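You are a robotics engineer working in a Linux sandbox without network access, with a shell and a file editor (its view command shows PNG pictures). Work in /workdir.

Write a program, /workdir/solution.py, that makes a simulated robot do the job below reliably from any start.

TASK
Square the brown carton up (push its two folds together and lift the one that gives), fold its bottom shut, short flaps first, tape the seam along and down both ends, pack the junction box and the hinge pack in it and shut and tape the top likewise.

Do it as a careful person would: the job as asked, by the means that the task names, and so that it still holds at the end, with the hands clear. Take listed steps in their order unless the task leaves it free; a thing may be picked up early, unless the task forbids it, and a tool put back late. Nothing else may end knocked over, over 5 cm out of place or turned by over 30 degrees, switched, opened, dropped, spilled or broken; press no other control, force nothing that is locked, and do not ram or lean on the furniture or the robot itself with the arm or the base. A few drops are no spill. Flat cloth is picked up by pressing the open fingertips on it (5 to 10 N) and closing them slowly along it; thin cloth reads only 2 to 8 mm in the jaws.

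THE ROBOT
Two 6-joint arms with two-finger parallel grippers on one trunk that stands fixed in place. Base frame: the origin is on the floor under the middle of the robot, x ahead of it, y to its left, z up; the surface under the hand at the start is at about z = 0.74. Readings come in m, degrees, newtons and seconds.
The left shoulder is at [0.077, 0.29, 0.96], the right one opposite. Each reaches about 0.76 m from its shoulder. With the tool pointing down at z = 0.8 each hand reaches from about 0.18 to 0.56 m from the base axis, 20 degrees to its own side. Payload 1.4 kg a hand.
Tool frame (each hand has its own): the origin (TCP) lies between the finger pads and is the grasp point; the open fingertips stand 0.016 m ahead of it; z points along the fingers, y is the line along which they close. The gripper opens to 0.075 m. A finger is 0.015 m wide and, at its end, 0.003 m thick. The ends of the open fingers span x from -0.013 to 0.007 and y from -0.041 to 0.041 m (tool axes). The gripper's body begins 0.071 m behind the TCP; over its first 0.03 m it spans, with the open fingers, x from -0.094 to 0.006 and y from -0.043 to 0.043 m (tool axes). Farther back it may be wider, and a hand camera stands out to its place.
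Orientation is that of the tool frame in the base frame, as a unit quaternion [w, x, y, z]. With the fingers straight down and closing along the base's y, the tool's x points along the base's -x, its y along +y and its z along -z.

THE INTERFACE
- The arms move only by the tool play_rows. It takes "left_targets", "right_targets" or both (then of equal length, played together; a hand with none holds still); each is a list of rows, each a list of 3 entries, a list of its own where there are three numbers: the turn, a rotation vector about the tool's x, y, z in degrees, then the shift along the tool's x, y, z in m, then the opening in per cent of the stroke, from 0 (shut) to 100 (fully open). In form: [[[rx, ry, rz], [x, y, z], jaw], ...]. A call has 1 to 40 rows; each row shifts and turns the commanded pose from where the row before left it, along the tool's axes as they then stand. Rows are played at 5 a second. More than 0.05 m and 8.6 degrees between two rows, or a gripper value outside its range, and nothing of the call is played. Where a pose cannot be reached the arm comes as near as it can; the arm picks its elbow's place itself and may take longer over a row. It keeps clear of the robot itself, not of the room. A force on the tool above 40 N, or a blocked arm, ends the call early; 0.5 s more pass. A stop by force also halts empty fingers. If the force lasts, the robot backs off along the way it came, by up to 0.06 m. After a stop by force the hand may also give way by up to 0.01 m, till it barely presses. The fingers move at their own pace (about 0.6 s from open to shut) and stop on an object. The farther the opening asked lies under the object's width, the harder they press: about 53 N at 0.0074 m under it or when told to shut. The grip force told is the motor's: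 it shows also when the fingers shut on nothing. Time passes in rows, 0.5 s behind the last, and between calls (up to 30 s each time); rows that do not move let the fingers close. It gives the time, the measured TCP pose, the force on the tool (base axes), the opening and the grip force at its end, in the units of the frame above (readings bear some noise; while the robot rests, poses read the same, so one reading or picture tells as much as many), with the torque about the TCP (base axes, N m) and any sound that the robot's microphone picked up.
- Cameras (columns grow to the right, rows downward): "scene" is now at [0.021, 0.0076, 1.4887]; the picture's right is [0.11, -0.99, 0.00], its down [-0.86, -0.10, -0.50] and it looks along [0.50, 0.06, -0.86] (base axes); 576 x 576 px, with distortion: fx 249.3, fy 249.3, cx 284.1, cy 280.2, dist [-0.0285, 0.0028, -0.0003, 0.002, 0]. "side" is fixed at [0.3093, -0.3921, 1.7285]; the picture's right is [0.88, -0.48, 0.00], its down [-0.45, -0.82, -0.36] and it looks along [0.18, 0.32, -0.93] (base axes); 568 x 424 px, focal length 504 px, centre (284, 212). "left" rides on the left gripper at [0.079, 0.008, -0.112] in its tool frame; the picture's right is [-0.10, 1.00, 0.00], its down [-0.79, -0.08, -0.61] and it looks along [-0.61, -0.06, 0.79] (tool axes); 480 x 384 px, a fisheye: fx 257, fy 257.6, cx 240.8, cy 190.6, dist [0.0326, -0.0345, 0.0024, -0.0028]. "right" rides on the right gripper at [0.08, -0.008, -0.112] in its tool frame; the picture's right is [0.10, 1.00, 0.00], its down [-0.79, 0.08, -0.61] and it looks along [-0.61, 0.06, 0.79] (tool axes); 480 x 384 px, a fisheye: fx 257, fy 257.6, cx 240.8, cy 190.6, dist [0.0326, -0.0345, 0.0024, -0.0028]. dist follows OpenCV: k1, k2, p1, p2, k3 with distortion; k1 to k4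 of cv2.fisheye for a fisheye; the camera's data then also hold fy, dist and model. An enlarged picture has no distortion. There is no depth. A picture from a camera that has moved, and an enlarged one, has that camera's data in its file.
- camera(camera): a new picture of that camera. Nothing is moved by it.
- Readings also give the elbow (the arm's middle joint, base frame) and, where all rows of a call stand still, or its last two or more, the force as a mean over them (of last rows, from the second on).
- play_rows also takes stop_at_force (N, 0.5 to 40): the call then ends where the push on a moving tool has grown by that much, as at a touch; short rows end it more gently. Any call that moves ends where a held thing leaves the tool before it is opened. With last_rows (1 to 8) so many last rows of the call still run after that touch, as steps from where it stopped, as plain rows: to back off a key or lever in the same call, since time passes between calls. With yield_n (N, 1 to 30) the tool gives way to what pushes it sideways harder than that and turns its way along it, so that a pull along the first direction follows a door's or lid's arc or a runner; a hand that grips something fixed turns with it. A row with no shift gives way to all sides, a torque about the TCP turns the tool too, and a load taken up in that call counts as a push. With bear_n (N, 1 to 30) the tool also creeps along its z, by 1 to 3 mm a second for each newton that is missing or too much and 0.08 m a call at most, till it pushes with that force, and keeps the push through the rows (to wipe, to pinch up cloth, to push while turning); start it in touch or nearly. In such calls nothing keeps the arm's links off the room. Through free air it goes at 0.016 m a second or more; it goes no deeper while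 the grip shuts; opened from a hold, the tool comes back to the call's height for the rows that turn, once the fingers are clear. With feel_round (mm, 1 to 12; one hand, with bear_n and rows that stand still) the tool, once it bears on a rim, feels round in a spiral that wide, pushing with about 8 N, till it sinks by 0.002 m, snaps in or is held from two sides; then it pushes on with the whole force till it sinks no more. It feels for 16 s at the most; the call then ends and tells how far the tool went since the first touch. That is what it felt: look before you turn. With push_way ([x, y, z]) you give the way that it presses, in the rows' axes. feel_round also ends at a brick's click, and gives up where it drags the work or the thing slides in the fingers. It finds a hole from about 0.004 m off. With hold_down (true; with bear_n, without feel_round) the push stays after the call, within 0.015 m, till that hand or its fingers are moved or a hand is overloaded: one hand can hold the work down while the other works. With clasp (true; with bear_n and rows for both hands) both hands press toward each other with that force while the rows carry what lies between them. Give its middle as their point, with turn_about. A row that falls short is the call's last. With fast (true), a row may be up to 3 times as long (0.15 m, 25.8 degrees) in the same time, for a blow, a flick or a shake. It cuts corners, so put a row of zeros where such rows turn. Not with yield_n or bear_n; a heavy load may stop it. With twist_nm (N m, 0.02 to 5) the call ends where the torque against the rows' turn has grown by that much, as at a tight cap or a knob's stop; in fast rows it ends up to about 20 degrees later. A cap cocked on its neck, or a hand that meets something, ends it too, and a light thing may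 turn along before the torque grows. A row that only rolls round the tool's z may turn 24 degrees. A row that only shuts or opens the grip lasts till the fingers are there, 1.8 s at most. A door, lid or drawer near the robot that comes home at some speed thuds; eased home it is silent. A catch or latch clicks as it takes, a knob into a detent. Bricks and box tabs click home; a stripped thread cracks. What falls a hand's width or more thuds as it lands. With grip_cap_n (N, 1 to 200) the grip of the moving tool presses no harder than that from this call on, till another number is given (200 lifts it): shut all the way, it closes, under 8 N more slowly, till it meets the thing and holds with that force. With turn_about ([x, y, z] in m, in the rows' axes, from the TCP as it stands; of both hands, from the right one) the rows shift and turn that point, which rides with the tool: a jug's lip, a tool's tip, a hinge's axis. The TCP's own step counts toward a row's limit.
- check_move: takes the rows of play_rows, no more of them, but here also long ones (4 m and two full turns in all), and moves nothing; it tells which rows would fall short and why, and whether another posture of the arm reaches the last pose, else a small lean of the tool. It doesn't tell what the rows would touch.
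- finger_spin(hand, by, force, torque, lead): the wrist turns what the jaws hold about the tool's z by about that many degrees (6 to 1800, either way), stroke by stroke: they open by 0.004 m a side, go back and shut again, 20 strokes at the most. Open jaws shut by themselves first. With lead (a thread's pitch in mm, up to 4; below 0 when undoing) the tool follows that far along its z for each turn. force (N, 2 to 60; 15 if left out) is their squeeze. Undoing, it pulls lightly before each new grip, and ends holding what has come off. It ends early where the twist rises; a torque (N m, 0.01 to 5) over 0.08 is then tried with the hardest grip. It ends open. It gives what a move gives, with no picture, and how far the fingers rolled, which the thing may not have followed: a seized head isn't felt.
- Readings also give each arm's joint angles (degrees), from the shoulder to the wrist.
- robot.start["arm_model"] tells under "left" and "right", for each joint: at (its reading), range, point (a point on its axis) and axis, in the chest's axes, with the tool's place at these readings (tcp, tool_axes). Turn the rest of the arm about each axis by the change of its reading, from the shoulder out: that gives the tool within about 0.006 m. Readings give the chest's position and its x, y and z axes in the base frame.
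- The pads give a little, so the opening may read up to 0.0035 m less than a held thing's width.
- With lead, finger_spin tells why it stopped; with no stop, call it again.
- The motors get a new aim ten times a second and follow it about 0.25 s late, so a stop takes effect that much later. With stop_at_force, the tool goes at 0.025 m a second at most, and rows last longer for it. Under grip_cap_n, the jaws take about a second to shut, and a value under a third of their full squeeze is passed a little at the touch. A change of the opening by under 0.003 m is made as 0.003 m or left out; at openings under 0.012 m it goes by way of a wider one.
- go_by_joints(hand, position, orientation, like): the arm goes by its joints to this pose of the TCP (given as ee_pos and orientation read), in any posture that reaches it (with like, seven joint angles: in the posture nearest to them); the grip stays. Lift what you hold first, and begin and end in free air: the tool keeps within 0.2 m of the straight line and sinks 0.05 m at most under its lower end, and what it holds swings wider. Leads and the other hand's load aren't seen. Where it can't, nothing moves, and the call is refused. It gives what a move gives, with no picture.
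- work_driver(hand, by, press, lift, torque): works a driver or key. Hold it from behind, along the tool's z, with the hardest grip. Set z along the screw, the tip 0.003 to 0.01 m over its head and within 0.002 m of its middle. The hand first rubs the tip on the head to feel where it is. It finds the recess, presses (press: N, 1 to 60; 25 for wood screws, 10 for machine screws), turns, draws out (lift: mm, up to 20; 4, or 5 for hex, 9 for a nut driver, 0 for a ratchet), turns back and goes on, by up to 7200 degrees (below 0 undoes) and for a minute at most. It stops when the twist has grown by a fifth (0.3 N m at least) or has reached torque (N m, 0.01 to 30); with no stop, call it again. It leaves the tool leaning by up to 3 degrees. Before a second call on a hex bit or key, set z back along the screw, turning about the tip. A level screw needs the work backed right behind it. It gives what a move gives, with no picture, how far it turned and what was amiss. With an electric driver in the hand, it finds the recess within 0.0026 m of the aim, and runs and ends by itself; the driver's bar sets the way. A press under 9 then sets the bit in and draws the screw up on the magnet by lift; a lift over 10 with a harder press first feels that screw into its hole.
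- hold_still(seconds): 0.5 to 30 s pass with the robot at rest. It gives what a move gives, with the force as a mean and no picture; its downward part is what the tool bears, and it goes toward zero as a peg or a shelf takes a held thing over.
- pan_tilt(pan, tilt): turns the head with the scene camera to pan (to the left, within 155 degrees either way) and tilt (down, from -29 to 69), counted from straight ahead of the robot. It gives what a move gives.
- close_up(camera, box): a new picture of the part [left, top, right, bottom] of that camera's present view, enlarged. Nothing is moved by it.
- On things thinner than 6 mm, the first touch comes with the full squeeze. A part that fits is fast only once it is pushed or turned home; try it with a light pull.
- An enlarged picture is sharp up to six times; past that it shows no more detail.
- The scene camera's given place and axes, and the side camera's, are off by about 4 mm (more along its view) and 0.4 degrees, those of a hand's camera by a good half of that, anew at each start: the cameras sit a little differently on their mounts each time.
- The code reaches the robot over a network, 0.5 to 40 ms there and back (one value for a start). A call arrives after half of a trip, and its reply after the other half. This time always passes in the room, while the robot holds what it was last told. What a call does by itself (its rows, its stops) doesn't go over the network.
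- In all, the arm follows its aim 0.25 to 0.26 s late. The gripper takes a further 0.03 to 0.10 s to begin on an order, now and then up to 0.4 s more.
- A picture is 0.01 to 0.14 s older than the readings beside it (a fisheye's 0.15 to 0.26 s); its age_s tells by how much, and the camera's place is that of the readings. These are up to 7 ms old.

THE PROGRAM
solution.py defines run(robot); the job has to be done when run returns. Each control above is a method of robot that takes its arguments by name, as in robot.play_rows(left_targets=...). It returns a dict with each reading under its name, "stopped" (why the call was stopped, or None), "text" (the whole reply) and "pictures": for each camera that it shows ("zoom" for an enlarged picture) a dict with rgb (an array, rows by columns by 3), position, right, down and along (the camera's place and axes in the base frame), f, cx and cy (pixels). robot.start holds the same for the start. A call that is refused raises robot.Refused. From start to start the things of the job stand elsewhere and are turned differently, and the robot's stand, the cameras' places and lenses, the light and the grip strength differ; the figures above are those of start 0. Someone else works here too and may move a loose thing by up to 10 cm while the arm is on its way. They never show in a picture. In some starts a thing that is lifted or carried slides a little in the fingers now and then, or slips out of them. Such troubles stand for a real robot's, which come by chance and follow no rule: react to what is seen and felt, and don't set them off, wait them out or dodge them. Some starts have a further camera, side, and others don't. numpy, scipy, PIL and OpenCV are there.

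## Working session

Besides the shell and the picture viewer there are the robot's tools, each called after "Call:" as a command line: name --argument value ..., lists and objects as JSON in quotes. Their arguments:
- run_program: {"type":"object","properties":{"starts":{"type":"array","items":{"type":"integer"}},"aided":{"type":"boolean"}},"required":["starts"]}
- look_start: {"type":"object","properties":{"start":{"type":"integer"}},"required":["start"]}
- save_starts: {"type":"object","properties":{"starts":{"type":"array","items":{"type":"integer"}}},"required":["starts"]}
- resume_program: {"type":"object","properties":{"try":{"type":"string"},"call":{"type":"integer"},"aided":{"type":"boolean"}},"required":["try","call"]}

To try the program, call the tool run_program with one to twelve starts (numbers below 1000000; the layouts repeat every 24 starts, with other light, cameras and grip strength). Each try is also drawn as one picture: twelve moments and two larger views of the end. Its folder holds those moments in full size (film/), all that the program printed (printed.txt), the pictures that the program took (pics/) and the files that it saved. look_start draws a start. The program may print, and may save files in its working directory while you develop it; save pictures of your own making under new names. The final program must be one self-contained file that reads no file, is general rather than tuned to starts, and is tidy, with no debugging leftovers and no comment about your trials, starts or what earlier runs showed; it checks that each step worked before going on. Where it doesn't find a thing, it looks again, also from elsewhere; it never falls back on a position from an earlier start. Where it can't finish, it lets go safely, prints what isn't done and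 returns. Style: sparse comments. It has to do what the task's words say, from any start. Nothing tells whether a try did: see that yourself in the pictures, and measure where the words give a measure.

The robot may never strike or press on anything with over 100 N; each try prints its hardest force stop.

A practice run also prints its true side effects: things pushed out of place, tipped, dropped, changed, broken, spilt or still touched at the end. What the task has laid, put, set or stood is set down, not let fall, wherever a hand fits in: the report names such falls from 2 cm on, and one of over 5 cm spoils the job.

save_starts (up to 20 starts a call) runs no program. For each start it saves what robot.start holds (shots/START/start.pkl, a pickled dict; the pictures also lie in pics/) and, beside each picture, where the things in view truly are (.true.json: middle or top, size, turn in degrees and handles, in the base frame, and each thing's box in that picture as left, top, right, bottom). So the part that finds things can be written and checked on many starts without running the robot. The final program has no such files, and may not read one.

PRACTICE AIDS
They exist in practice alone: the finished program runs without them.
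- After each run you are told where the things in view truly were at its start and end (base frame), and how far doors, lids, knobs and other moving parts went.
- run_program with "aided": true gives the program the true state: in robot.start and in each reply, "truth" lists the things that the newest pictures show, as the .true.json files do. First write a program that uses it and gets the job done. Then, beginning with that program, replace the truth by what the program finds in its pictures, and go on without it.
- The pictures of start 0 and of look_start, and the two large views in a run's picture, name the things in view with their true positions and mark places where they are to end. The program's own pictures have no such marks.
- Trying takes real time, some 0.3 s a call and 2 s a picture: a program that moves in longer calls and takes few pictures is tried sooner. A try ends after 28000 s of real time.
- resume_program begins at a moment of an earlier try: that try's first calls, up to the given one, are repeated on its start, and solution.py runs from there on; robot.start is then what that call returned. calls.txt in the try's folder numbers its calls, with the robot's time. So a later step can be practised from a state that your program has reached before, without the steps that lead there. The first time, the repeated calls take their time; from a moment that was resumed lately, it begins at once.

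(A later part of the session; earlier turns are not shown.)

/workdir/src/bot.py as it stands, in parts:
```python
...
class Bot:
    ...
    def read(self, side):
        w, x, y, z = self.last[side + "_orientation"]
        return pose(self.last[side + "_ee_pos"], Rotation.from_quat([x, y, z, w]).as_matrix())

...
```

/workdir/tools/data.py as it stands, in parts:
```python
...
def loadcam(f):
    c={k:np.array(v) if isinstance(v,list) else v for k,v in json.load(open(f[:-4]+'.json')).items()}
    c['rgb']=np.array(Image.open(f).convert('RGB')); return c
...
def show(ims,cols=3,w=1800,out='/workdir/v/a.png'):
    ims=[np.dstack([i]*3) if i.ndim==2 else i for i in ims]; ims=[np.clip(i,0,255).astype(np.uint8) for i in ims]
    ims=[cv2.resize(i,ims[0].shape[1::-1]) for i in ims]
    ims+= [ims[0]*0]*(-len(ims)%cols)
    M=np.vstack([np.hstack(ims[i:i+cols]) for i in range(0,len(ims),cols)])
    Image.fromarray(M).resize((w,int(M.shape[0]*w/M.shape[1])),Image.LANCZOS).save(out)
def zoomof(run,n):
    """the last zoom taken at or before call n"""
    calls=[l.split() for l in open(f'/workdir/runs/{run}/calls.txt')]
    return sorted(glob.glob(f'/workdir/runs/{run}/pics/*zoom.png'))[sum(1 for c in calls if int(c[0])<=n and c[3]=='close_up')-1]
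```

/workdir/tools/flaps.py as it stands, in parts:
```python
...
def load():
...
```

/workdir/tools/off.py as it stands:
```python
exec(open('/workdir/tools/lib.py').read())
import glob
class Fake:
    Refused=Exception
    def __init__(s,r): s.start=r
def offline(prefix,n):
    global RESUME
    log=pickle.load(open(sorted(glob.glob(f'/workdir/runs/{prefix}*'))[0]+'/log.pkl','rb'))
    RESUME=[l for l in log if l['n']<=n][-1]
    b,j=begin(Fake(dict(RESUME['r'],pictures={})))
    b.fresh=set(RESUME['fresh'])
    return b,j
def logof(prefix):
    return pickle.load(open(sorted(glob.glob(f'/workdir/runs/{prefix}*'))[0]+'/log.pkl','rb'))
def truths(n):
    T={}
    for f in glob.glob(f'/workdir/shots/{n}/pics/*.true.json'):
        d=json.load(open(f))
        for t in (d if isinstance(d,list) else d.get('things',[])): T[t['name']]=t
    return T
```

```bash
cd /workdir && cat src/shut.py && cat > /tmp/a.py <<'E'
exec(open('/workdir/tools/data.py').read())
ims=[loadcam(zoomof('126_start96',n))['rgb'] for n in (39,40,41,49,51,52)]+[loadcam(zoomof('126_start103',n))['rgb'] for n in (520,525,536)]
show(ims,3,1700)
E
python3 /tmp/a.py
```

```text
ENDS = dict(left=7, right=5)
ROLLED = 63


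def rim(K, angle, i):
    """The middle of the crease of the standing carton's upper flap i; x points inward and z up."""
    W = K @ boards(angle, ())[i % 4][0]
    return pose(at(W, Y * CREASES[i % 2]), rot(Z, heading(W[:3, 2])))


def astride(flip, lean, tilt):
    """The tool in the axes of a rim, closing across it."""
    return rot(Y, -lean) @ down(flip * 90, tilt)


class Closer(Turner):
    """Shuts the upper end of the standing carton."""

    holding = None

    def fold(self, K, angle, flaps, top=100):
        """Folds both short flaps in, each with the pad of an open finger."""
        bot, start = self.bot, min(flaps[5], flaps[7])

        def hand(s, tilt, a, gap=0.002, force=0.0):
            E = rim(K, angle, ENDS[s])
            R = E[:3, :3] @ astride(SIGN[s], np.interp(a, (0, 60), (25, 35)), tilt)
            point = vec(0.006 * np.clip(tilt / 20, 0, 1), SIGN[s] * 0.019, 0.016)
            T = tip(at(E, rot(Y, a) @ (-gap, -SIGN[s] * 0.022, 0.051)), R, point)
            return pressing(s, T, E[:3, :3] @ rot(Y, max(a - 10, 0)) @ X * force, point) if force else T, point

        def felt(s):
            x, _, z = at(inv(rim(K, angle, ENDS[s])) @ bot.hand(s), hand(s, tilts[s], 0)[1])
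            return vec(z - 0.002, x)

        options = np.arange(0, 45, 4)
        tilts = {s: options[np.argmax(np.min([ease(s, np.array([hand(s, tilt, a)[0] for tilt in options]), self.around(K, angle, bent(flaps, {5: a, 7: a}), but=i), 0.038)
                                              for a in np.linspace(start, top, 4)], 0))] for s, i in ENDS.items()}; print("fold", tilts)
        ready = {s: hand(s, tilts[s], flaps[i], 0.013)[0] for s, i in ENDS.items()}
        self.travel(self.around(K, angle, flaps), dict.fromkeys(SIDES, 85), **{s: shifted(T, Z * 0.05) for s, T in ready.items()})
        bot.play(**{s: bot.line(s, T, speed=0.06) for s, T in ready.items()})
        bot.play(**{s: bot.line(s, hand(s, tilts[s], start, force=1)[0], speed=0.03) for s in SIDES}, jaws=dict.fromkeys(SIDES, 51)); st("touch", *SIDES)
        now, force = start, 2.5
        for _ in range(14):
            aim = min(now + 14, top)
            bot.play(**{s: [blend(bot.cmd[s], hand(s, tilts[s], aim, force=force)[0], t) for t in (0.5, 1)] for s in SIDES})
            now = heading(felt("left") + felt("right")); st(f"fold {now:.0f} {force:.1f}", *SIDES)
            force = np.clip(force + np.clip((aim - now - 3) / 5, -1, 2), 1, 8)
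            if now > top - 6:
                break
        self.robot.hold_still(seconds=3)
        bot.play(**{s: [hand(s, tilts[s], top - 25 * t, force=force * max(0, 0.6 - t))[0] for t in np.linspace(0.2, 1, 5)] for s in SIDES})
        bot.play(**{s: bot.line(s, shifted(bot.cmd[s], Z * 0.075), speed=0.07) for s in SIDES}); st("released", *SIDES)

    def nip(self, K, angle, flaps):
        """Squeezes the right short flap toward its wall so that it stays down."""
        bot, E = self.bot, rim(K, angle, 5)
        options = [(lean, tilt, aside) for lean in (10, 15, 20) for tilt in range(-16, 33, 4) for aside in (0, 0.012, 0.024, 0.036)]
        hand = lambda lean, tilt, aside, inside, h, wide: tip(at(E, (inside, aside, h)), E[:3, :3] @ astride(-1, lean, tilt), vec(0, wide / 2, 0.016))
        way = (0.036, 0.055, 0.056), (0.036, -0.042, 0.056), (0.028, -0.042, 0.029)
        solids = self.around(K, angle, bent(flaps, {5: 180, 7: 95}))
        score = np.min([ease("right", np.array([hand(*o, *w) for o in options]), solids, w[2] + 0.012) for w in way], 0); print("nip", score.max().round(2), options[score.argmax()])
        over, deep, shut = (hand(*options[score.argmax()], *w) for w in way)
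        self.travel(self.around(K, angle, flaps), dict(right=75), right=over)
        bot.go("right", pressing("right", deep, -Z * 2), speed=0.04, rest=1); st("deep", *SIDES)
        if bot.force("right")[2] > 12:
            raise Stopped("the hand does not get astride the wall")
        bot.settle(right=deep)
        bot.go("right", shifted(bot.cmd["right"], (shut - deep)[:3, 3]), jaw=39, rest=25, grip_cap_n=200); st("nipped", *SIDES)
        bot.go("right", deep, over, jaw=75, speed=0.05); st("free", *SIDES)

    def pinch(self, K, angle, flaps, i):
        """Pinches a long flap at its right corner; gives the hand's way between two angles of the flap."""
        bot, E, flip = self.bot, rim(K, angle, i), i - 5
        hand = lambda lead, tilt, a: E @ pose(rot(Y, a) @ (0, -0.086 * flip, 0.057), astride(flip, -max(a, lead), tilt))
        options = [(lead, tilt) for lead in (-12, 0, 12, 24) for tilt in range(0, 100, 5)]
        score = np.min([ease("right", np.array([hand(*o, a) for o in options]) @ pose(-Z * back), self.around(K, angle, bent(flaps, {i: a}), but=i), wide)
                        for a, back, wide in ((flaps[i], 0.05, 0.04), (flaps[i], 0, 0.04), (30, 0.05, 0.02), (45, 0, 0), (ROLLED, 0, 0))], 0)
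        score = np.minimum(score, 1) - [abs(lead) / 150 + abs(tilt - 65) / 500 for lead, tilt in options]; print("roll", score.max().round(2), options[score.argmax()])
        way = lambda a: hand(*options[score.argmax()], a)
        self.travel(self.around(K, angle, flaps), dict(right=53), right=way(flaps[i]) @ pose(-Z * 0.05))
        bot.go("right", way(flaps[i]), speed=0.06)
        bot.grip("right", 0, grip_cap_n=45); st("pinch", *SIDES)
        return lambda a, b, down: [pressing("right", way(a + t * (b - a)), -Z * np.interp(t, (0, 1), down), ORIGIN) for t in np.linspace(0, 1, 2 + int(abs(b - a) / 5))]

    def lid_hold(self, K, h, aside=0.0, u=-0.068):
        return tip(at(K, (u, HEIGHT + h, aside)), down(heading(K[:3, 0]) + 22, np.interp(np.linalg.norm(K[:2, 3] - BASE["left"][:2]), (0.52, 0.56), (50, 60))), vec(0.006, 0, 0.016))

    def straddle(self, K, angle, flaps):
        aside = FLAP / 2 * (np.sin(np.radians(flaps[4])) - np.sin(np.radians(flaps[6])))
        self.travel(self.around(K, angle, flaps), dict(left=100), left=self.lid_hold(K, 0.08, aside)); st("over", "left")
        self.bot.go("left", self.lid_hold(K, 0.045, aside), self.lid_hold(K, 0.035), speed=0.04); st("astride", "left")

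    def press(self, K):
        """Presses both long flaps flat with the left hand and keeps it there."""
        self.bot.go("left", pressing("left", self.lid_hold(K, 0.015), -Z * 6), speed=0.04, jaw=75); st("on", "left")
        self.bot.go("left", pressing("left", self.lid_hold(K, 0), -Z * 16), speed=0.05, jaw=55, rest=1); st("on", "left")

    def shut(self):
        """Folds the short flaps and then the long ones, each time going on from what is seen; ends with the left hand on the lid."""
        for _ in tries(14, "the flaps do not stay shut"):
            self.see_flaps()
            if self.pressed():
                return
            leaning = self.bot.force("left")[2] > 10 and not self.holding
            if not (leaning or self.holding):
                self.turn_to(self.site, -107, 1.6)
            K, angle, flaps = self.carton
            (far, right, near, left), after = flaps[4:], {}
            with self.guarded():
                if leaning:
                    self.lift_off()
                    after = {4: min(far, 50), 6: min(near, 50)}
                elif max(far, near) < 22 and min(left, right) < 45:
                    self.fold(K, angle, flaps)
                    after = {5: 55, 7: 55}
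                elif far < 22:
                    self.hold_down(-0.025)
                    (self.nip if right < 80 else self.roll_far)(K, angle, flaps)
                    after = {5: 90, 7: 102} if right < 80 else {4: 32}
                else:
                    if near < 22:
                        self.hold_down(0.005)
                    (self.roll_near if near < 42 else self.straddle)(K, angle, flaps)
                    self.press(self.carton[0])
                    after = dict.fromkeys(range(4, 8), 90)
            self.carton = *self.carton[:2], bent(flaps, after)

    def recover(self):
        self.holding = None
        super().recover()

    def hold_down(self, aside):
        """Holds the left short flap down with the left fingertips, so far beyond its middle."""
        bot, (K, angle, flaps) = self.bot, self.carton
        F = rim(K, angle, 7)
        if not self.holding:
            stations = [(at(F, (0.034, v, h)), self.around(K, angle, bent(flaps, {4: far, 5: 90, 6: near}), but=7))
                        for v, h, far, near in ((-0.025, 0.004, 40, 0), (-0.025, 0.004, 64, 0), (0.005, 0.004, 31, 40), (0.005, 0.07, 31, 40))]
            self.holding = attitude("left", stations, like=down(heading(F[:3, 0]) + 22, 50))[0], None; print("hold", self.holding[0][:, 2].round(1), self.holding[0][:, 0].round(1))
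        L, before = self.holding
        hold = lambda v, h: touch(at(F, (0.034, v, h)), Z, L)
        if before == aside:
            return
        if before is None:
            self.travel(self.around(K, angle, flaps), dict(left=0), left=hold(aside, 0.07))
        else:
            bot.go("left", hold(before, 0.016), speed=0.04)
        over = hold(aside, 0.016 + 0.034 / np.tan(np.radians(np.clip(flaps[7], 45, 90))))
        bot.go("left", over, speed=0.05, rest=1)
        fix = (over - bot.hand("left"))[:3, 3] * (1, 1, 0)
        bot.go("left", shifted(hold(aside, 0), fix), pressing("left", shifted(hold(aside, -0.005), fix), -Z * 3), speed=0.04); st("held", "left")
        self.holding = L, aside

    def let_go(self):
        self.bot.grip("right", 25)
        self.bot.go("right", self.bot.cmd["right"] @ pose(-Z * 0.055)); st("free", *SIDES)

    def roll_far(self, K, angle, flaps):
        way = self.pinch(K, angle, flaps, 4)
        self.bot.play(right=way(flaps[4], ROLLED, (0, 2.5)), rest=20); st("rolled", *SIDES)
        self.bot.play(right=way(ROLLED, 32, (2.5, 0)))
        self.let_go()

    def roll_near(self, K, angle, flaps):
        """Rolls the near flap in and keeps it there till the left hand has caught both long flaps."""
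        bot, way = self.bot, self.pinch(K, angle, flaps, 6)
        bot.play(right=way(flaps[6], 42, (0, 3.5))); st("rolled", *SIDES)
        if self.holding:
            bot.go("left", shifted(bot.hand("left") @ pose(-Z * 0.035), Z * 0.055), speed=0.06); st("out", *SIDES)
            self.holding = None
        bot.play(right=way(42, ROLLED, (3.5, 4))); st("rolled", *SIDES)
        self.straddle(*self.see((K, angle, bent(flaps, {6: ROLLED}))))
        bot.play(right=way(ROLLED, 45, (4, 0))); st("back", *SIDES)
        self.let_go()

    def pressed(self):
        """Whether the left hand rests on the flat lid."""
        K, _, flaps = self.carton
        u, h, aside = at(inv(K) @ self.bot.hand("left"), TIP)
        return min(flaps[4], flaps[6]) > 75 and abs(h - HEIGHT) < 0.012 and abs(aside) < 0.017 and abs(u) < 0.095

    def lift_off(self):
        self.bot.go("left", self.bot.hand("left"), shifted(self.bot.hand("left"), Z * 0.08)); st("off")
        self.rest()
```

View /workdir/v/a.png

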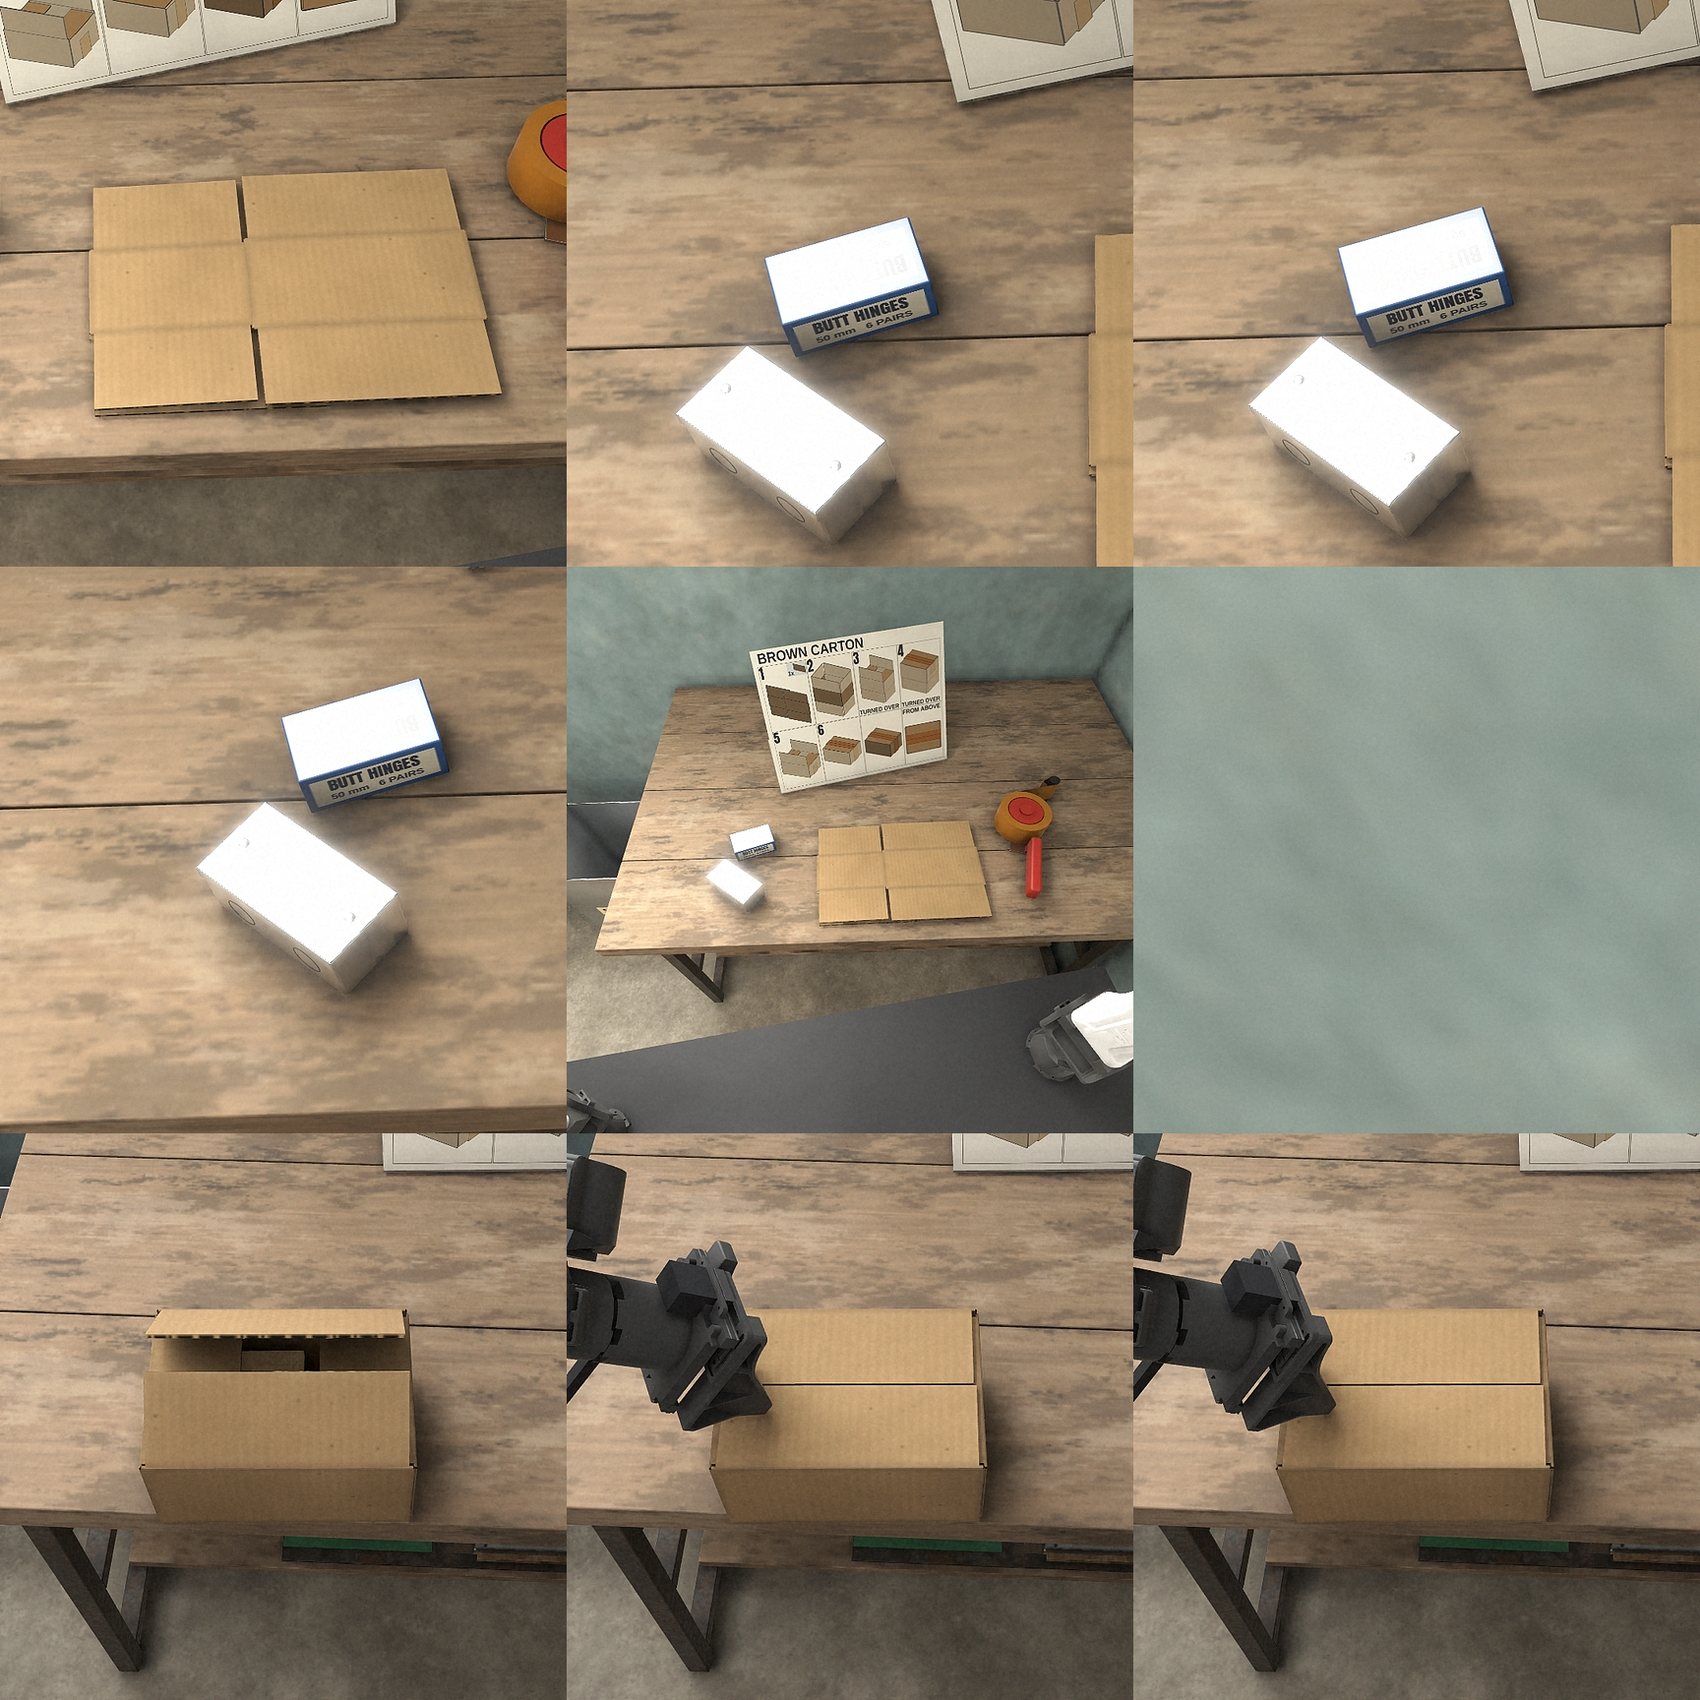

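```bash
cd /workdir && cat src/eye.py src/box.py; cat tools/off.py
```

```text
def view(cam):
    return pose(cam["position"], frame(cam["along"], cam["down"]))


def placed(cam, T):
    return dict(cam, position=T[:3, 3], right=T[:3, 0], down=T[:3, 1], along=T[:3, 2])


def project(cam, P):
    x, y, z = np.moveaxis(at(inv(view(cam)), P), -1, 0)
    if cam.get("model") == "fisheye":
        r = np.hypot(x, y) + 1e-12
        t = np.minimum(np.arctan2(r, z), 1.3)
        s = t * np.polyval([*cam["dist"][::-1], 1], t * t) / r
        x, y = x * s, y * s
    else:
        x, y = x / z, y / z
        if "dist" in cam:
            k1, k2, p1, p2, k3 = cam["dist"]
            r = x * x + y * y
            s = np.polyval([k3, k2, k1, 1], r)
            x, y = x * s + 2 * p1 * x * y + p2 * (r + 2 * x * x), y * s + p1 * (r + 2 * y * y) + 2 * p2 * x * y
    return np.stack([cam["cx"] + cam["f"] * x, cam["cy"] + cam.get("fy", cam["f"]) * y], -1) - 0.5


def sample(cam, P, image=None):
    """The picture's colours at a grid of points, and where it shows them."""
    uv = project(cam, P).astype(np.float32)
    image = cam["rgb"] if image is None else image
    h, w = image.shape[:2]
    seen = (uv[..., 0] > 1) & (uv[..., 0] < w - 2) & (uv[..., 1] > 1) & (uv[..., 1] < h - 2)
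    if cam.get("model") == "fisheye":
        seen &= np.hypot(uv[..., 0] - cam["cx"], uv[..., 1] - cam["cy"]) < cam["f"]
    return cv2.remap(image, uv[..., 0], uv[..., 1], cv2.INTER_LINEAR, borderMode=cv2.BORDER_REPLICATE), seen


CELL = 0.00125
CORNER = vec(0.1, -0.85)


def grid(z):
    x, y = np.meshgrid(CORNER[0] + CELL * np.arange(680), CORNER[1] + CELL * np.arange(1120), indexing="ij")
    return np.stack([x, y, np.full_like(x, z)], -1)


def mosaic(cams, z):
    G = grid(z)
    top = np.zeros(G.shape, np.uint8)
    for cam in cams:
        image, seen = sample(cam, G)
        top[seen] = image[seen]
    return top


def grain(rgb):
    g = np.log(rgb.astype(np.float32).sum(-1) + 20)
    return np.clip(cv2.GaussianBlur(g, (0, 0), 1.2) - cv2.GaussianBlur(g, (0, 0), 5), -0.08, 0.08)


def nudged(T, d):
    return pose(T[:3, 3] + d[:3], expm(d[3:6]) @ T[:3, :3])


def locate(cam, top, z, usable, reaches=(44, 8, 3)):
    """Matches a hand picture to the table's grain: the camera as it truly stands, table points and their pixels."""
    G, ref, half = grid(z), grain(top), 16
    for reach in reaches:
        image, seen = sample(cam, G)
        ray = G - cam["position"]
        seen &= np.linalg.norm(ray, axis=-1) < 2.2 * abs(ray[0, 0, 2])
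        good = cv2.erode((seen & usable).astype(np.uint8), np.ones((2 * half, 2 * half), np.uint8))
        mine, m = grain(image), half + reach
        a, b = [], []
        for i in range(m, G.shape[0] - m, 14):
            for j in range(m, G.shape[1] - m, 14):
                if not good[i, j]:
                    continue
                score = cv2.matchTemplate(ref[i - m:i + m + 1, j - m:j + m + 1], mine[i - half:i + half + 1, j - half:j + half + 1], cv2.TM_CCOEFF_NORMED)
                p, q = np.unravel_index(score.argmax(), score.shape)
                if score[p, q] > (0.55 if reach > 10 else 0.75) and 0 < p < 2 * reach and 0 < q < 2 * reach:
                    peak = [(s[2] - s[0]) / (4 * s[1] - 2 * s[0] - 2 * s[2] + 1e-9) for s in (score[p - 1:p + 2, q], score[p, q - 1:q + 2])]
                    a.append(G[i, j])
                    b.append(G[i, j] + CELL * vec(p - reach + peak[0], q - reach + peak[1], 0))
        if len(a) < 15:
            return None
        a, b = np.array(a), np.array(b)
        keep = cv2.findHomography(a[:, :2] * 1000, b[:, :2] * 1000, cv2.RANSAC, 3 if reach > 10 else 1.2)[1].ravel() > 0
        if keep.sum() < 15:
            return None
        points, pixels, V = b[keep], project(cam, a[keep]), view(cam)
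        fit = least_squares(lambda d: np.r_[(project(placed(cam, nudged(V, d)), points) - pixels).ravel(), d[:3] * 50, d[3:] * 10], np.zeros(6), loss="soft_l1")
        cam = placed(cam, nudged(V, fit.x))
    return cam, points, pixels


def truer(side, q, arm):
    """The tool's true pose at read joint angles."""
    T = fk(side, q + slip(side, q, arm))
    return shifted(T, arm[9:18].reshape(3, 3) @ (at(T, -TCP) - BASE[side] - AMID))


def joints(side, T, arm):
    q = ik(side, shifted(T, -arm[9:18].reshape(3, 3) @ (at(T, -TCP) - BASE[side] - AMID)))[0]
    return q - slip(side, q - slip(side, q - arm[:6], arm), arm)


def calibrate(scene, z, shots, doubt):
    """Fits the scene camera's place, the table's height, each arm's errors and its camera's mount to matched pictures."""
    arms = [np.r_[vec(0.01, 0.01, 0.015), k * vec(0.05, 0.04, 0.05), [0.009 * k] * 3, [0.005 * k] * 9, [0.002] * 3, [0.004] * 3] for k in doubt]
    spread = np.r_[[0.004] * 3, [0.007] * 3, 0.01, *arms, ([0.0008] * 3 + [0.003] * 3) * len(shots)]

    def errors(x, side, q, mount, cam, points, pixels):
        eye, some = scene["position"] + x[:3], slice(None, None, len(points) // 30 + 1)
        ray = (points[some] - scene["position"]) @ expm(x[3:6]).T
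        T = nudged(truer(side, q, x[7:]), x[31:]) @ nudged(mount, x[25:])
        return (project(placed(cam, T), eye + ray * (z + x[6] - eye[2]) / ray[:, 2:]) - pixels[some]).ravel() / 0.35

    x = np.zeros(len(spread))
    for n in range(5):
        H, g = np.diag(spread ** -2), x / spread ** 2
        for i, shot in enumerate(shots):
            mine = np.r_[:7, 7 + 24 * SIDES.index(shot[0]) + np.arange(24), 55 + 6 * i + np.arange(6)]
            r = errors(x[mine], *shot)
            J = np.array([errors(x[mine] + d, *shot) - r for d in np.eye(len(mine)) * 1e-6]) / 1e-6
            weighed = J / np.hypot(1, r / 3 * (n > 1))
            H[np.ix_(mine, mine)] += weighed @ J.T
            g[mine] += weighed @ r
        x -= np.linalg.solve(H, g)
    return placed(scene, nudged(view(scene), x)), z + x[6], dict(left=x[7:31], right=x[31:55])


TINTS = dict(wood=(0, 0), card=(0.045, 0.14), tape=(0.29, 0.62), red=(0.93, -0.03), grey=(-0.11, -0.125), blue=(-0.3, -0.38))


def tint(rgb):
    return -np.diff(np.log(cv2.GaussianBlur(rgb.astype(np.float32), (0, 0), 1.3) + 3))


def shade(rgb):
    return np.dstack([tint(rgb), np.log(cv2.GaussianBlur(rgb.sum(-1, dtype=np.float32), (0, 0), 0.8) + 20) / 5])


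def commonest(tints):
    tints = tints.reshape(-1, 2)
    mode = np.median(tints, 0)
    for _ in range(6):
        mode = np.median(tints[np.linalg.norm(tints - mode, axis=1) < 0.06], 0)
    return mode


def kinds(rgb, wood):
    """Masks of the stuffs in a picture, told by their tint against the bench's."""
    nearest = np.linalg.norm((tint(rgb) - wood)[..., None, :] - np.float32(list(TINTS.values())), axis=-1).argmin(-1)
    return {name: np.float32(nearest == i) for i, name in enumerate(TINTS)}


def front_edge(top, stuff, start):
    """The first long step along the bench's grain on the way from start to the robot; its x points into the bench."""
    bare = (cv2.erode(stuff["wood"], np.ones((25, 25))) > 0) & (grid(0)[..., 0] > start[0] - 0.1)
    dx, dy = np.gradient(grain(top))
    yaws = np.degrees(np.angle(((dx + 1j * dy)[bare] ** 2).sum())) / 2 + np.arange(-3, 3.1, 0.5)
    back, shades, steps = np.arange(0, 0.45, 0.002), np.dstack([shade(cv2.medianBlur(top, 9)), stuff["grey"]]), []
    lattice = np.stack(np.broadcast_arrays(-back[:, None], np.linspace(-0.4, 0.45, 120), 0), -1)
    for yaw in yaws:
        i, j = np.moveaxis(np.float32((at(pose(start, rot(Z, yaw)), lattice)[..., :2] - CORNER) / CELL), -1, 0)
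        strip = cv2.remap(shades, j, i, cv2.INTER_NEAREST)
        steps.append(np.percentile(np.linalg.norm((strip[6:] - strip[:-6])[..., :3], axis=-1) + 0.04 * strip[6:, :, 3], 30, axis=1))
    first = np.argmax(np.max(steps, 0) > 0.035)
    return pose(start, rot(Z, yaws[np.array(steps)[:, first:first + 3].sum(1).argmax()])) @ pose(-X * back[first + 6])


def cover(cam, shapes):
    mask = np.zeros(cam["rgb"].shape[:2], np.uint8)
    for points in shapes:
        cv2.fillConvexPoly(mask, cv2.convexHull(np.int32(project(cam, points) * 16)), 1, shift=4)
    return mask


def covered(cam, shapes, weight):
    mask = cover(cam, shapes)
    return cv2.mean(weight, mask)[0] * cv2.countNonZero(mask)


def contrast(cam, ring):
    """How plainly the picture changes across a chain of edges, from 0 to 1."""
    ends = project(cam, ring)
    along = np.diff(ends, axis=0)[:, None]
    across = along[..., ::-1] * (2, -2) / np.linalg.norm(along, axis=-1, keepdims=True)
    spots = ends[:-1, None] + along * np.linspace(0.05, 0.95, 20)[:, None]
    a, b = (cv2.remap(cam["shade"], np.float32(spots + k * across), None, cv2.INTER_LINEAR, borderMode=cv2.BORDER_REPLICATE) for k in (1, -1))
    return np.tanh(np.linalg.norm(a - b, axis=-1) / 0.15).mean()


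def lifted(cam, pixel, z):
    ray = view(cam)[:3, :3] @ ((pixel[0] + 0.5 - cam["cx"]) / cam["f"], (pixel[1] + 0.5 - cam["cy"]) / cam["f"], 1)
    return cam["position"] + ray * (z - cam["position"][2]) / ray[2]


def climb(score, x, steps):
    simplex = np.r_[np.zeros((1, len(x))), np.eye(len(x))]
    fit = minimize(lambda d: -score(x + d * steps), simplex[0], method="Nelder-Mead", options=dict(initial_simplex=simplex, xatol=0.03, fatol=np.inf))
    return -fit.fun, x + fit.x * steps


def seek(cam, score, clue, middle, size, yaws, tries=1):
    """The x, y and yaw with the best score, for a thing whose middle lies near the densest places of the clue."""
    wide = size * cam["f"] / 0.8
    density, starts = cv2.blur(cv2.blur(clue, (int(wide),) * 2, borderType=cv2.BORDER_CONSTANT), (int(wide / 2),) * 2), []
    for _ in range(tries):
        pixel = cv2.minMaxLoc(density)[3]
        cv2.circle(density, pixel, int(wide / 2), 0, -1)
        starts += [vec(*(lifted(cam, pixel, middle[2]) - rot(Z, yaw) @ middle)[:2], yaw) for yaw in yaws]
    steps = vec(0.012, 0.012, 8)
    best = max((climb(score, x, steps) for x in sorted(starts, key=score)[-3:]), key=lambda found: found[0])
    return climb(score, best[1], -steps / 3)


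def slip(side, q, arm):
    """How far the joints truly stand from their readings: offsets, droop, and a shift of the tool as far as the posture allows."""
    points, axes, T = chain(side, q)
    J = np.c_[np.cross(axes, T[:3, 3] - points), axes]
    step = J @ np.linalg.solve(J.T @ J + 0.007 * np.eye(6), np.r_[arm[6:9], 0, 0, 0])
    return arm[:6] + droop(q) + step / max(1, abs(step).max() / 0.08)


def nearness(cam, P, half):
    """A picture of a sheet's inverse depth."""
    V = inv(view(cam)) @ P
    a, b, c = np.float32(V[:3, 2] / (V[:3, 2] @ V[:3, 3]))
    v, u = (np.float32(np.arange(n) + 0.5 - middle) / np.float32(cam["f"]) for n, middle in zip(cam["rgb"].shape, (cam["cy"], cam["cx"])))
    return (a * u + (b * v + c)[:, None]) * cover(cam, [at(P, CUBE * half * (1, 1, 0))])


def edges(cam):
    """How much each pixel speaks for or against an edge between it and the next one down, and the next one to the right."""
    slopes = [np.linalg.norm(np.gradient(cam["shade"], axis=k) * np.float32([1, 1, 5]), axis=-1) for k in (0, 1)]
    steep = np.hypot(*slopes)
    plain = [cv2.dilate(np.tanh(np.minimum(steep, 2 * s) / 0.06), np.ones(shape)) + 0.3 * np.tanh(s / 0.1) - 0.8 for s, shape in zip(slopes, ((3, 1), (1, 3)))]
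    return np.array(plain) * (1 - cv2.erode(cam["pale"], None)) * (1 - cv2.dilate(cam["tape"], np.ones((9, 9))))


LONG, SHORT, FLAP, BOARD = 0.2, 0.14, 0.0714, 0.0035
CREASES = (0.0456, 0.0418)
HEIGHT = CREASES[0] + BOARD / 2


def boards(angle, flaps):
    """The carton's walls, bottom flaps and top flaps as (pose, half sizes); x runs along a long wall, y from bottom to top."""
    c, s = arc(SHORT, angle)
    a, b = vec(-LONG - c, 0, -SHORT) / 2, vec(LONG - c, 0, -SHORT) / 2
    ring = [a, b, b + vec(c, 0, s), a + vec(c, 0, s), a]
    walls, lids = [], []
    for i in range(4):
        along = unit(ring[i + 1] - ring[i])
        W = pose((ring[i] + ring[i + 1]) / 2, frame(np.cross(along, Y), Y)) @ pose(-Z * BOARD / 2)
        walls.append((W, vec((LONG, SHORT)[i % 2] / 2, CREASES[i % 2], BOARD / 2)))
    for i, bend in enumerate(flaps):
        (W, half), end = walls[i % 4], 1 if i > 3 else -1
        lids.append((W @ pose(Y * end * half[1], rot(X, end * bend)) @ pose(Y * end * FLAP / 2), vec(half[0] - 0.003, FLAP / 2, BOARD / 2)))
    return walls + lids


def upended(K, angle, flaps):
    """The same carton, its other end counted as the top."""
    return K @ pose(R=rot(Z, 180)), 180 - angle, flaps[[4, 7, 6, 5, 0, 3, 2, 1]]


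def bent(flaps, changes):
    return np.array([changes.get(i, a) for i, a in enumerate(flaps)], float)
exec(open('/workdir/tools/lib.py').read())
import glob
class Fake:
    Refused=Exception
    def __init__(s,r): s.start=r
def offline(prefix,n):
    global RESUME
    log=pickle.load(open(sorted(glob.glob(f'/workdir/runs/{prefix}*'))[0]+'/log.pkl','rb'))
    RESUME=[l for l in log if l['n']<=n][-1]
    b,j=begin(Fake(dict(RESUME['r'],pictures={})))
    b.fresh=set(RESUME['fresh'])
    return b,j
def logof(prefix):
    return pickle.load(open(sorted(glob.glob(f'/workdir/runs/{prefix}*'))[0]+'/log.pkl','rb'))
def truths(n):
    T={}
    for f in glob.glob(f'/workdir/shots/{n}/pics/*.true.json'):
        d=json.load(open(f))
        for t in (d if isinstance(d,list) else d.get('things',[])): T[t['name']]=t
    return T
```

```bash
cd /workdir && cat > /tmp/b.py <<'E'
exec(open('/workdir/tools/data.py').read())
out=[]
for f in sorted(glob.glob('/workdir/runs/1[0-2][0-9]_start*/see*.pkl')):
    try: d=pickle.load(open(f,'rb'))
    except Exception as e: continue
    b=d['beliefs'][0]; T,th,g=d['truth']
    if T[2,1]>0.9 and min(b[2][4],b[2][6])>85:
        out.append((f,g[4:].round()))
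pickle.dump(out,open('/tmp/lid.pkl','wb'))
print(len(out))
for f,g in out:
    if min(g[0],g[2])<80: print(f[14:],g)
E
time python3 /tmp/b.py; df -h /workdir | tail -1
```

```text
1030
102_start18/see222.pkl [33. 88. 31. 84.]
106_start3/see193.pkl [52. 90. 53. 87.]
106_start3/see214.pkl [53. 90. 51. 87.]
106_start3/see235.pkl [53. 90. 52. 87.]
106_start3/see256.pkl [53. 90. 52. 87.]
110_start3/see198.pkl [52. 90. 52. 87.]
110_start3/see223.pkl [53. 90. 52. 87.]
110_start3/see248.pkl [53. 90. 52. 87.]
110_start3/see273.pkl [53. 90. 52. 87.]
123_start74/see466.pkl [53. 90. 53. 89.]
123_start74/see480.pkl [53. 90. 53. 89.]
123_start74/see481.pkl [53. 90. 53. 89.]
126_start103/see550.pkl [52. 91. 53. 88.]
126_start97/see192.pkl [53. 90. 52. 88.]
126_start97/see195.pkl [53. 90. 52. 88.]
126_start97/see196.pkl [53. 90. 52. 88.]
126_start98/see467.pkl [53. 90. 53. 89.]
126_start98/see481.pkl [53. 90. 53. 89.]
126_start98/see482.pkl [53. 90. 53. 89.]
/dev/vda        252G   13G   69G  16% /
real	0m10.829s
user	0m1.611s
sys	0m2.245s
```

```bash
cd /workdir && grep -n -E "\[4[5-8][0-9]\]|^4[5-8][0-9]|taped|!!" runs/126_start98/out.txt | tail -45 | cut -c1-330; grep -l -E "f[0-9,-]*,(8[0-9]|9[0-9]),[0-9]+,[1-5]?[0-9],[0-9]+ L" runs/*/out.txt | head -20; cat src/tape.py
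```

```text
93:taped 0.0
108:taped 1.0
119:taped 1.0
125:taped 1.0
139:taped 1.0
144:!! route left 3.6 -2
196:!! route left 3.0 0
236:450 on f90,90,90,90,90,90,90,90 L-66,36,2 F0,0,20 o41
237:[451] see [ 0.464 -0.02 ] -109 err [ 6 -4 -9] [0 0 0] a 88/87 f [90 90 90 90]/[90 90 90 90]
238:taped 0.0
242:457 handle R543,-50,-58 F0,0,2 o22
243:!! stopped stopped in row 8 (right hand): the held thing left the tool; the commanded pose is now the measured one
244:stopped (right hand): the held thing left the tool; the commanded pose is now the measured one !! recover stopped in row 8 (right hand):
245:[467] see [ 0.464 -0.019] -109 err [ 6 -3 -9] [0 0 0] a 88/87 f [90 90 90 90]/[53 90 53 89]
248:472 handle f90,90,90,90,53,90,53,89 R496,-47,-113 F0,0,2 o22
249:473 up K 458 -16 -109 roller 473 -53 -303 hat 27 32 2 F 0 0 -6 
250:474 there K 458 -16 -109 roller 441 -53 -260 hat 43 31 2 F 4 -2 -6 
251:476 laid K 458 -16 -109 roller 438 -67 -264 hat 12 -1 0 F 0 1 2 
253:[481] see [ 0.464 -0.019] -109 err [ 6 -3 -9] [0 0 0] a 88/87 f [90 90 90 90]/[53 90 53 89]
254:taped 0.01
255:[482] see [ 0.464 -0.019] -109 err [ 6 -3 -9] [0 0 0] a 88/87 f [90 90 90 90]/[53 90 53 89]
256:taped 0.0
258:[483] see [ 0.464 -0.019] -109 err [ 6 -3 -9] [0 0 0] a 88/87 f [51 90 63 90]/[53 90 53 89]
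260:484 over L-65,120,-14 F-4,1,-2 o75
261:485 astride L-64,75,-6 F4,-1,0 o75
262:486 on f90,90,90,90,73,90,77,89 L-65,53,-11 F0,0,8 o58
263:487 on f90,90,90,90,90,90,90,90 L-64,36,0 F0,0,19 o43
264:[488] see [ 0.464 -0.02 ] -109 err [ 6 -4 -9] [0 0 0] a 88/87 f [90 90 90 90]/[90 90 90 90]
265:taped 0.0
280:taped 1.0
289:!! again carton 0.8195855
297:taped 1.0
303:taped 1.0
317:taped 1.0


NOSE, ROLLER, GUN_MIDDLE = vec(0.246, 0, -0.029), vec(0.2345, -0.0335, 0), vec(0.11, 0.015, 0)
FLEX, GUN_GRIP = 0.09, vec(-0.018, 0, -0.005)
GUN_HULL = np.array([p + corner * half for p, half in GUN_PARTS for corner in CUBE])


def reared(t):
    return pose(NOSE, rot(Y, 52 * t)) @ pose(-NOSE)


def gun_way(G):
    """The hand's poses as the gun, loosely held, is reared on its nose, and where the gun then is in the hand."""
    yaw = heading(G[:3, 0])
    level = pose(G[:3, 3], rot(Z, yaw))
    gun = lambda t: level @ reared(t) @ inv(level) @ G
    if G[2, 2] < 0:
        way = [pose(at(gun(t / 2), GUN_GRIP), down(yaw + 180, 27, yaw)) for t in np.linspace(0, 1, 18)]
        return way, inv(way[-1]) @ gun(0.5)
    first = max(range(0, 45, 5), key=lambda lean: min(ik("right", pose(at(G, GUN_GRIP + Z * h), down(yaw, lean)))[1] for h in (0, 0.08)) - lean / 4)
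    way = [pose(at(gun(t), GUN_GRIP), down(yaw, first + (75 - first) * t)) for t in np.linspace(0, 1, 18)]
    return way, inv(way[-1]) @ gun(1)


class Taper(Closer):
    """Works the tape gun."""

    H = None

    def take_gun(self):
        bot = self.bot
        self.travel(self.around(*self.carton), right=PARK["right"])
        G = self.gun()
        self.travel(self.around(*self.carton), dict(right=80), right=shifted(gun_way(G)[0][0], Z * 0.05))
        cam = self.glance("right")
        butt = np.minimum(GUN_RED[0], (-0.01, 1, 1))
        _, x = climb(lambda x: covered(cam, [at(G, butt + (*x, 0))], 2 * cam["red"] - 1) + 1e4 * -x[0], np.zeros(2), 0.008)
        self.astray = G[:3, :2] @ x; print("astray", (x * 1000).round())
        if cv2.mean(cam["red"], cover(cam, [at(G, butt) + self.astray]))[0] < 0.6 or np.linalg.norm(x) > 0.03:
            raise Stopped("the gun has been moved")
        way, H = gun_way(shifted(G, self.astray)); print("gun", ik("right", np.array(way))[1].min().round())
        self.grip_handle(way[0], 15)
        bot.load["right"] = 2.2, ORIGIN
        for part, cap in ((way[:3], 15), (way[3:11], 5.5), (way[11:], 13)):
            bot.play(right=part, grip_cap_n=cap)
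        cam = self.glance("right")
        share = cv2.mean(cam["red"], cover(cam, [at(bot.hand("right") @ H, CUBE * (0.012, 0.005, 0.01) + X * 0.035)]))[0]; print("swung", round(share, 2))
        if share < 0.5:
            self.lower_gun(way)
            raise Stopped("the gun has not swung round")
        bot.grip("right", 0, grip_cap_n=200)
        self.H, bot.load["right"], bot.cargo["right"] = H, (3.3, at(H, GUN_MIDDLE)), at(H, GUN_HULL)
        bot.go("right", shifted(way[-1], Z * 0.025)); gst(bot, "lifted")

    def lay_gun(self):
        way, _ = gun_way(shifted(self.gun_place, self.astray))
        self.carry_gun(shifted(way[-1], Z * 0.025))
        self.bot.go("right", way[-1], speed=0.03, rest=1); gst(self.bot, "nose")
        self.lower_gun(way)
        self.G = self.gun_place

    def tape(self, K):
        """Draws tape from the seam's middle to its right end and down that end."""
        bot, U, V, fix, bias = self.bot, K[:3, 0], K[:3, 2], np.zeros(3), np.zeros(3)
        place = lambda u, h: tip(at(K, (u, HEIGHT + h, 0)) + fix - bias, R, ROLLER) @ inv(self.H)
        for skew in globals().get("SKEWS", range(-5, 11, 3)):
            R = rot(Z, heading(-U) + skew) @ rot(Y, 35) @ rot(X, 90)
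            if np.linalg.norm(at(place(0.13, -0.055), hull(0)[0]) - BASE["right"], axis=1).min() > 0.09:  # the hand's camera clears the shoulder
                break
        print("skew", skew)

        def lead(u, h, way=ORIGIN, force=0.0, veer=0.0, left=None):
            roller = at(self.H, ROLLER)
            T = pressing("right", shifted(place(u, h), V * veer), way * force, roller)
            bot.play(left=left, right=bot.line("right", T, speed=0.06))
            error = at(bot.hand("right") + FLEX * (place(u, h) - T), roller) + bias - at(K, (u, HEIGHT + h, 0))
            seen = self.find_roller(K, u, R[:, 2]) if way[2] and u < 0.09 else None
            if seen is not None:
                news = (seen - at(K, (u, HEIGHT, 0)) - error) * (1, 1, 0) * (0.7 if veer else 1)
                bias[:], error = bias + news, error + news * bool(veer) / 2; print(f"<{news @ U * 1000:.0f},{news @ V * 1000:.0f}>", end="")
            elif way[2] and u < 0 and not veer:
                raise Stopped("the roller is not over the seam")
            fix[:] = np.clip(fix - 0.45 * (error - way * (error @ way)), -0.04, 0.04); gs(bot, error @ K[:3, :3] * 1000)
            return error[2]

        low = self.z + 0.04 - K[2, 3] - HEIGHT
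        self.carry_gun(place(0.165, low)); gst(bot, "beside")
        bot.go("right", place(0.14, 0.04), place(-0.015, 0.04), rest=1); gst(bot, "over")
        lead(-0.01, 0.02)
        lead(-0.01, 0.012, -Z, 2)
        bot.go("right", place(-0.015, 0.018))
        lead(-0.015, 0.012, -Z, 3, -0.005)
        bias[2] = -np.median([lead(u, 0.012, -Z, 7, -0.01) for u in np.linspace(-0.015, 0.094, 9)])
        lead(0.095, 0.012, -Z)
        lead(0.126, 0.012, left=bot.line("left", pressing("left", self.lid_hold(shifted(K, -Z * bias[2]), 0, u=-0.025), -Z * 19)))
        rips = bot.rips
        for _ in range(3):
            lead(0.126, -0.024)
            lead(0.12, -0.024)
            steps = [(-0.024, force) for force in (0, 1.5, 3, 4.5)] + [(-depth, 5) for depth in (0.018, 0.012, 0.01, 0.02, 0.03, 0.04, 0.048, 0.055)]
            if all(h + lead(0.116, h, -U, force) < -0.001 for h, force in steps) and bot.rips > rips + 1:
                break
            bot.go("right", place(0.13, -0.02), place(0.126, 0.012))
        lead(0.116, -0.056, -U)
        bot.go("right", place(0.135, -0.05), place(0.165, low)); print("tab", bot.rips - rips)
        return bot.rips > rips + 1

    def recover(self):
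        for _ in range(3):
            if self.H is not None and self.bot.opening("right") > 0.012:
                with suppress(Stopped):
                    self.bot.go("right", shifted(self.bot.hand("right"), Z * 0.06))
                    self.lay_gun()
        self.H = None
        super().recover()

    def tape_half(self):
        done = False
        for _ in tries(5, "the tape does not take"):
            self.shut()
            with self.guarded():
                self.take_gun()
                done |= self.tape(self.carton[0])
                self.lay_gun()
                self.lift_off()
            self.see()
            if self.G is not self.gun_place:
                self.restore_gun()
                self.see()
            if self.taped(0.005, 0.09) > 0.85 and done:
                return

    def seal(self):
        self.tape_half()
        self.turn(self.spot, 180, 1.5)
        self.tape_half()

    def lower_gun(self, way):
        bot = self.bot
        self.H, bot.load["right"], bot.cargo["right"] = None, (1.0, ORIGIN), np.zeros((0, 3))
        bot.grip("right", 0, grip_cap_n=20)
        bot.play(right=way[::-1], rest=1); gst(bot, "laid")
        bot.load["right"] = 0.0, TIP
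        bot.grip("right", 70, grip_cap_n=200)
        bot.go("right", shifted(way[0], Z * 0.08))

    def find_roller(self, K, u, axle):
        """Where the roller stands on the lid, by its black round end; None if that does not show."""
        cam = self.zoom(at(K, (u, HEIGHT, 0.01)), 0.2); gd(self, cam, K, u)
        across, along = np.mgrid[-55:56, -45:46]
        lid = at(K, np.dstack([along, 0 * along, across + 12]) / 1000 + (u, HEIGHT, 0))
        radius, quarter = np.hypot(across, along), (along <= 0) & (across >= 0)
        outside, inside = (quarter & (abs(radius - r) < 1.6) for r in (14.5, 10.5))
        match = cv2.filter2D(np.log(sample(cam, lid)[0][..., 0] + 10.0), -1, outside / outside.sum() - inside / inside.sum(), borderType=cv2.BORDER_REPLICATE)
        ray = lid.reshape(-1, 3)[match.argmax()] - cam["position"]; self.match = match.max()
        return cam["position"] + ray * (1 + 0.012 / ray[2]) + axle * 0.0215 if match.max() > 0.45 else None

    def grip_handle(self, T, force):
        self.bot.go("right", T, speed=0.05)
        self.bot.grip("right", 0, grip_cap_n=force); st("handle", "right")
        if not 0.015 < self.bot.opening("right") < 0.032:
            raise Stopped("the handle is not in the hand")

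    def shift_gun(self, G):
        """Carries the gun, flat as it lies, toward its place or, if it lies on its back, to where it can be turned over."""
        bot, solids = self.bot, self.around(*self.carton, but="gun")
        spots = grid(G[2, 3])[120:440:24, 40:560:32].reshape(-1, 3)
        places = np.array([pose(p, rot(Z, turn) @ G[:3, :3]) for p in spots for turn in range(0, 360, 20)])
        if G[2, 2] > 0:
            places[0] = self.gun_place
            worth = -np.linalg.norm(places - self.gun_place, axis=(1, 2))
        else:
            worth = np.min([ease("right", places @ inv(G) @ T, solids[1:], 0.06) for T in gun_way(G)[0][::17]], 0).clip(max=0.7)
        points = carried(places, GUN_HULL)
        x, y, _ = np.moveaxis(at(inv(self.bench), points), -1, 0)
        worth += 20 * np.min([x - 0.02, y + 1.1, distance(points, solids[1:]) - 0.03, 0 * x], (0, 2)) - np.linalg.norm(places - G, axis=(1, 2)) / 10
        grips = inv(G) @ [pose(at(G, X * along) - Z * 0.003, down(heading(G[:3, 0]) + flip, lean)) for along in (0.025, 0) for flip in (0, 180) for lean in range(-30, 61, 10)]
        head = [(pose(p), vec(*half)) for p, half in GUN_PARTS[1:]]
        serve = lambda P: np.min([room(grips, head, 0.06), *(ease("right", shifted(P, Z * h) @ grips, solids[1:], 0.06) for h in (0, 0.05))], 0)
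        best = np.argsort(-worth)[:40]
        score = 3 * np.minimum([serve(places[n]) for n in best], serve(G).clip(max=0.5)) + worth[best, None] + grips[:, 0, 3]
        n, grip = np.unravel_index(score.argmax(), score.shape)
        start, end, H = G @ grips[grip], places[best[n]] @ grips[grip], inv(grips[grip]); print("shift", score.max().round(2), worth[best[n]].round(2), grip, places[best[n]][:2, 3], heading(places[best[n]][:3, 0]).round())
        self.travel(self.around(*self.carton), dict(right=80), right=shifted(start, Z * 0.05))
        self.grip_handle(start, 200)
        bot.load["right"], bot.cargo["right"] = (3.3, at(H, GUN_MIDDLE)), at(H, GUN_HULL)
        bot.go("right", shifted(start, Z * 0.025), speed=0.05); gst(bot, "up")
        self.carry_gun(shifted(end, Z * 0.025)); gst(bot, "there")
        self.lower_gun([end, shifted(end, Z * 0.012)])

    def restore_gun(self):
        """Brings a gun that has slipped back to its place, right side up."""
        for _ in range(6):
            self.travel(self.around(*self.carton), right=PARK["right"])
            G = self.gun(); print("restore", G[:2, 3], heading(G[:3, 0]).round(), G[2, 2])
            if abs(at(G - self.gun_place, [ORIGIN, NOSE])).max() < 0.04:
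                return
            with self.guarded():
                if G[2, 2] < 0 and ease("right", np.array(gun_way(G)[0]), self.around(*self.carton, but="gun")[1:], 0.06).min() > 0.2:
                    self.take_gun()
                    self.lay_gun()
                else:
                    self.shift_gun(G)

    def carry_gun(self, T):
        """Moves the gun low over the bench."""
        bot, path = self.bot, self.route("right", T, self.around(*self.carton, but="gun")[1:], 0)
        bot.play(right=[shifted(P, Z * max(0, self.z + 0.016 - at(P, bot.cargo["right"])[:, 2].min())) for P in path], rest=1)
```

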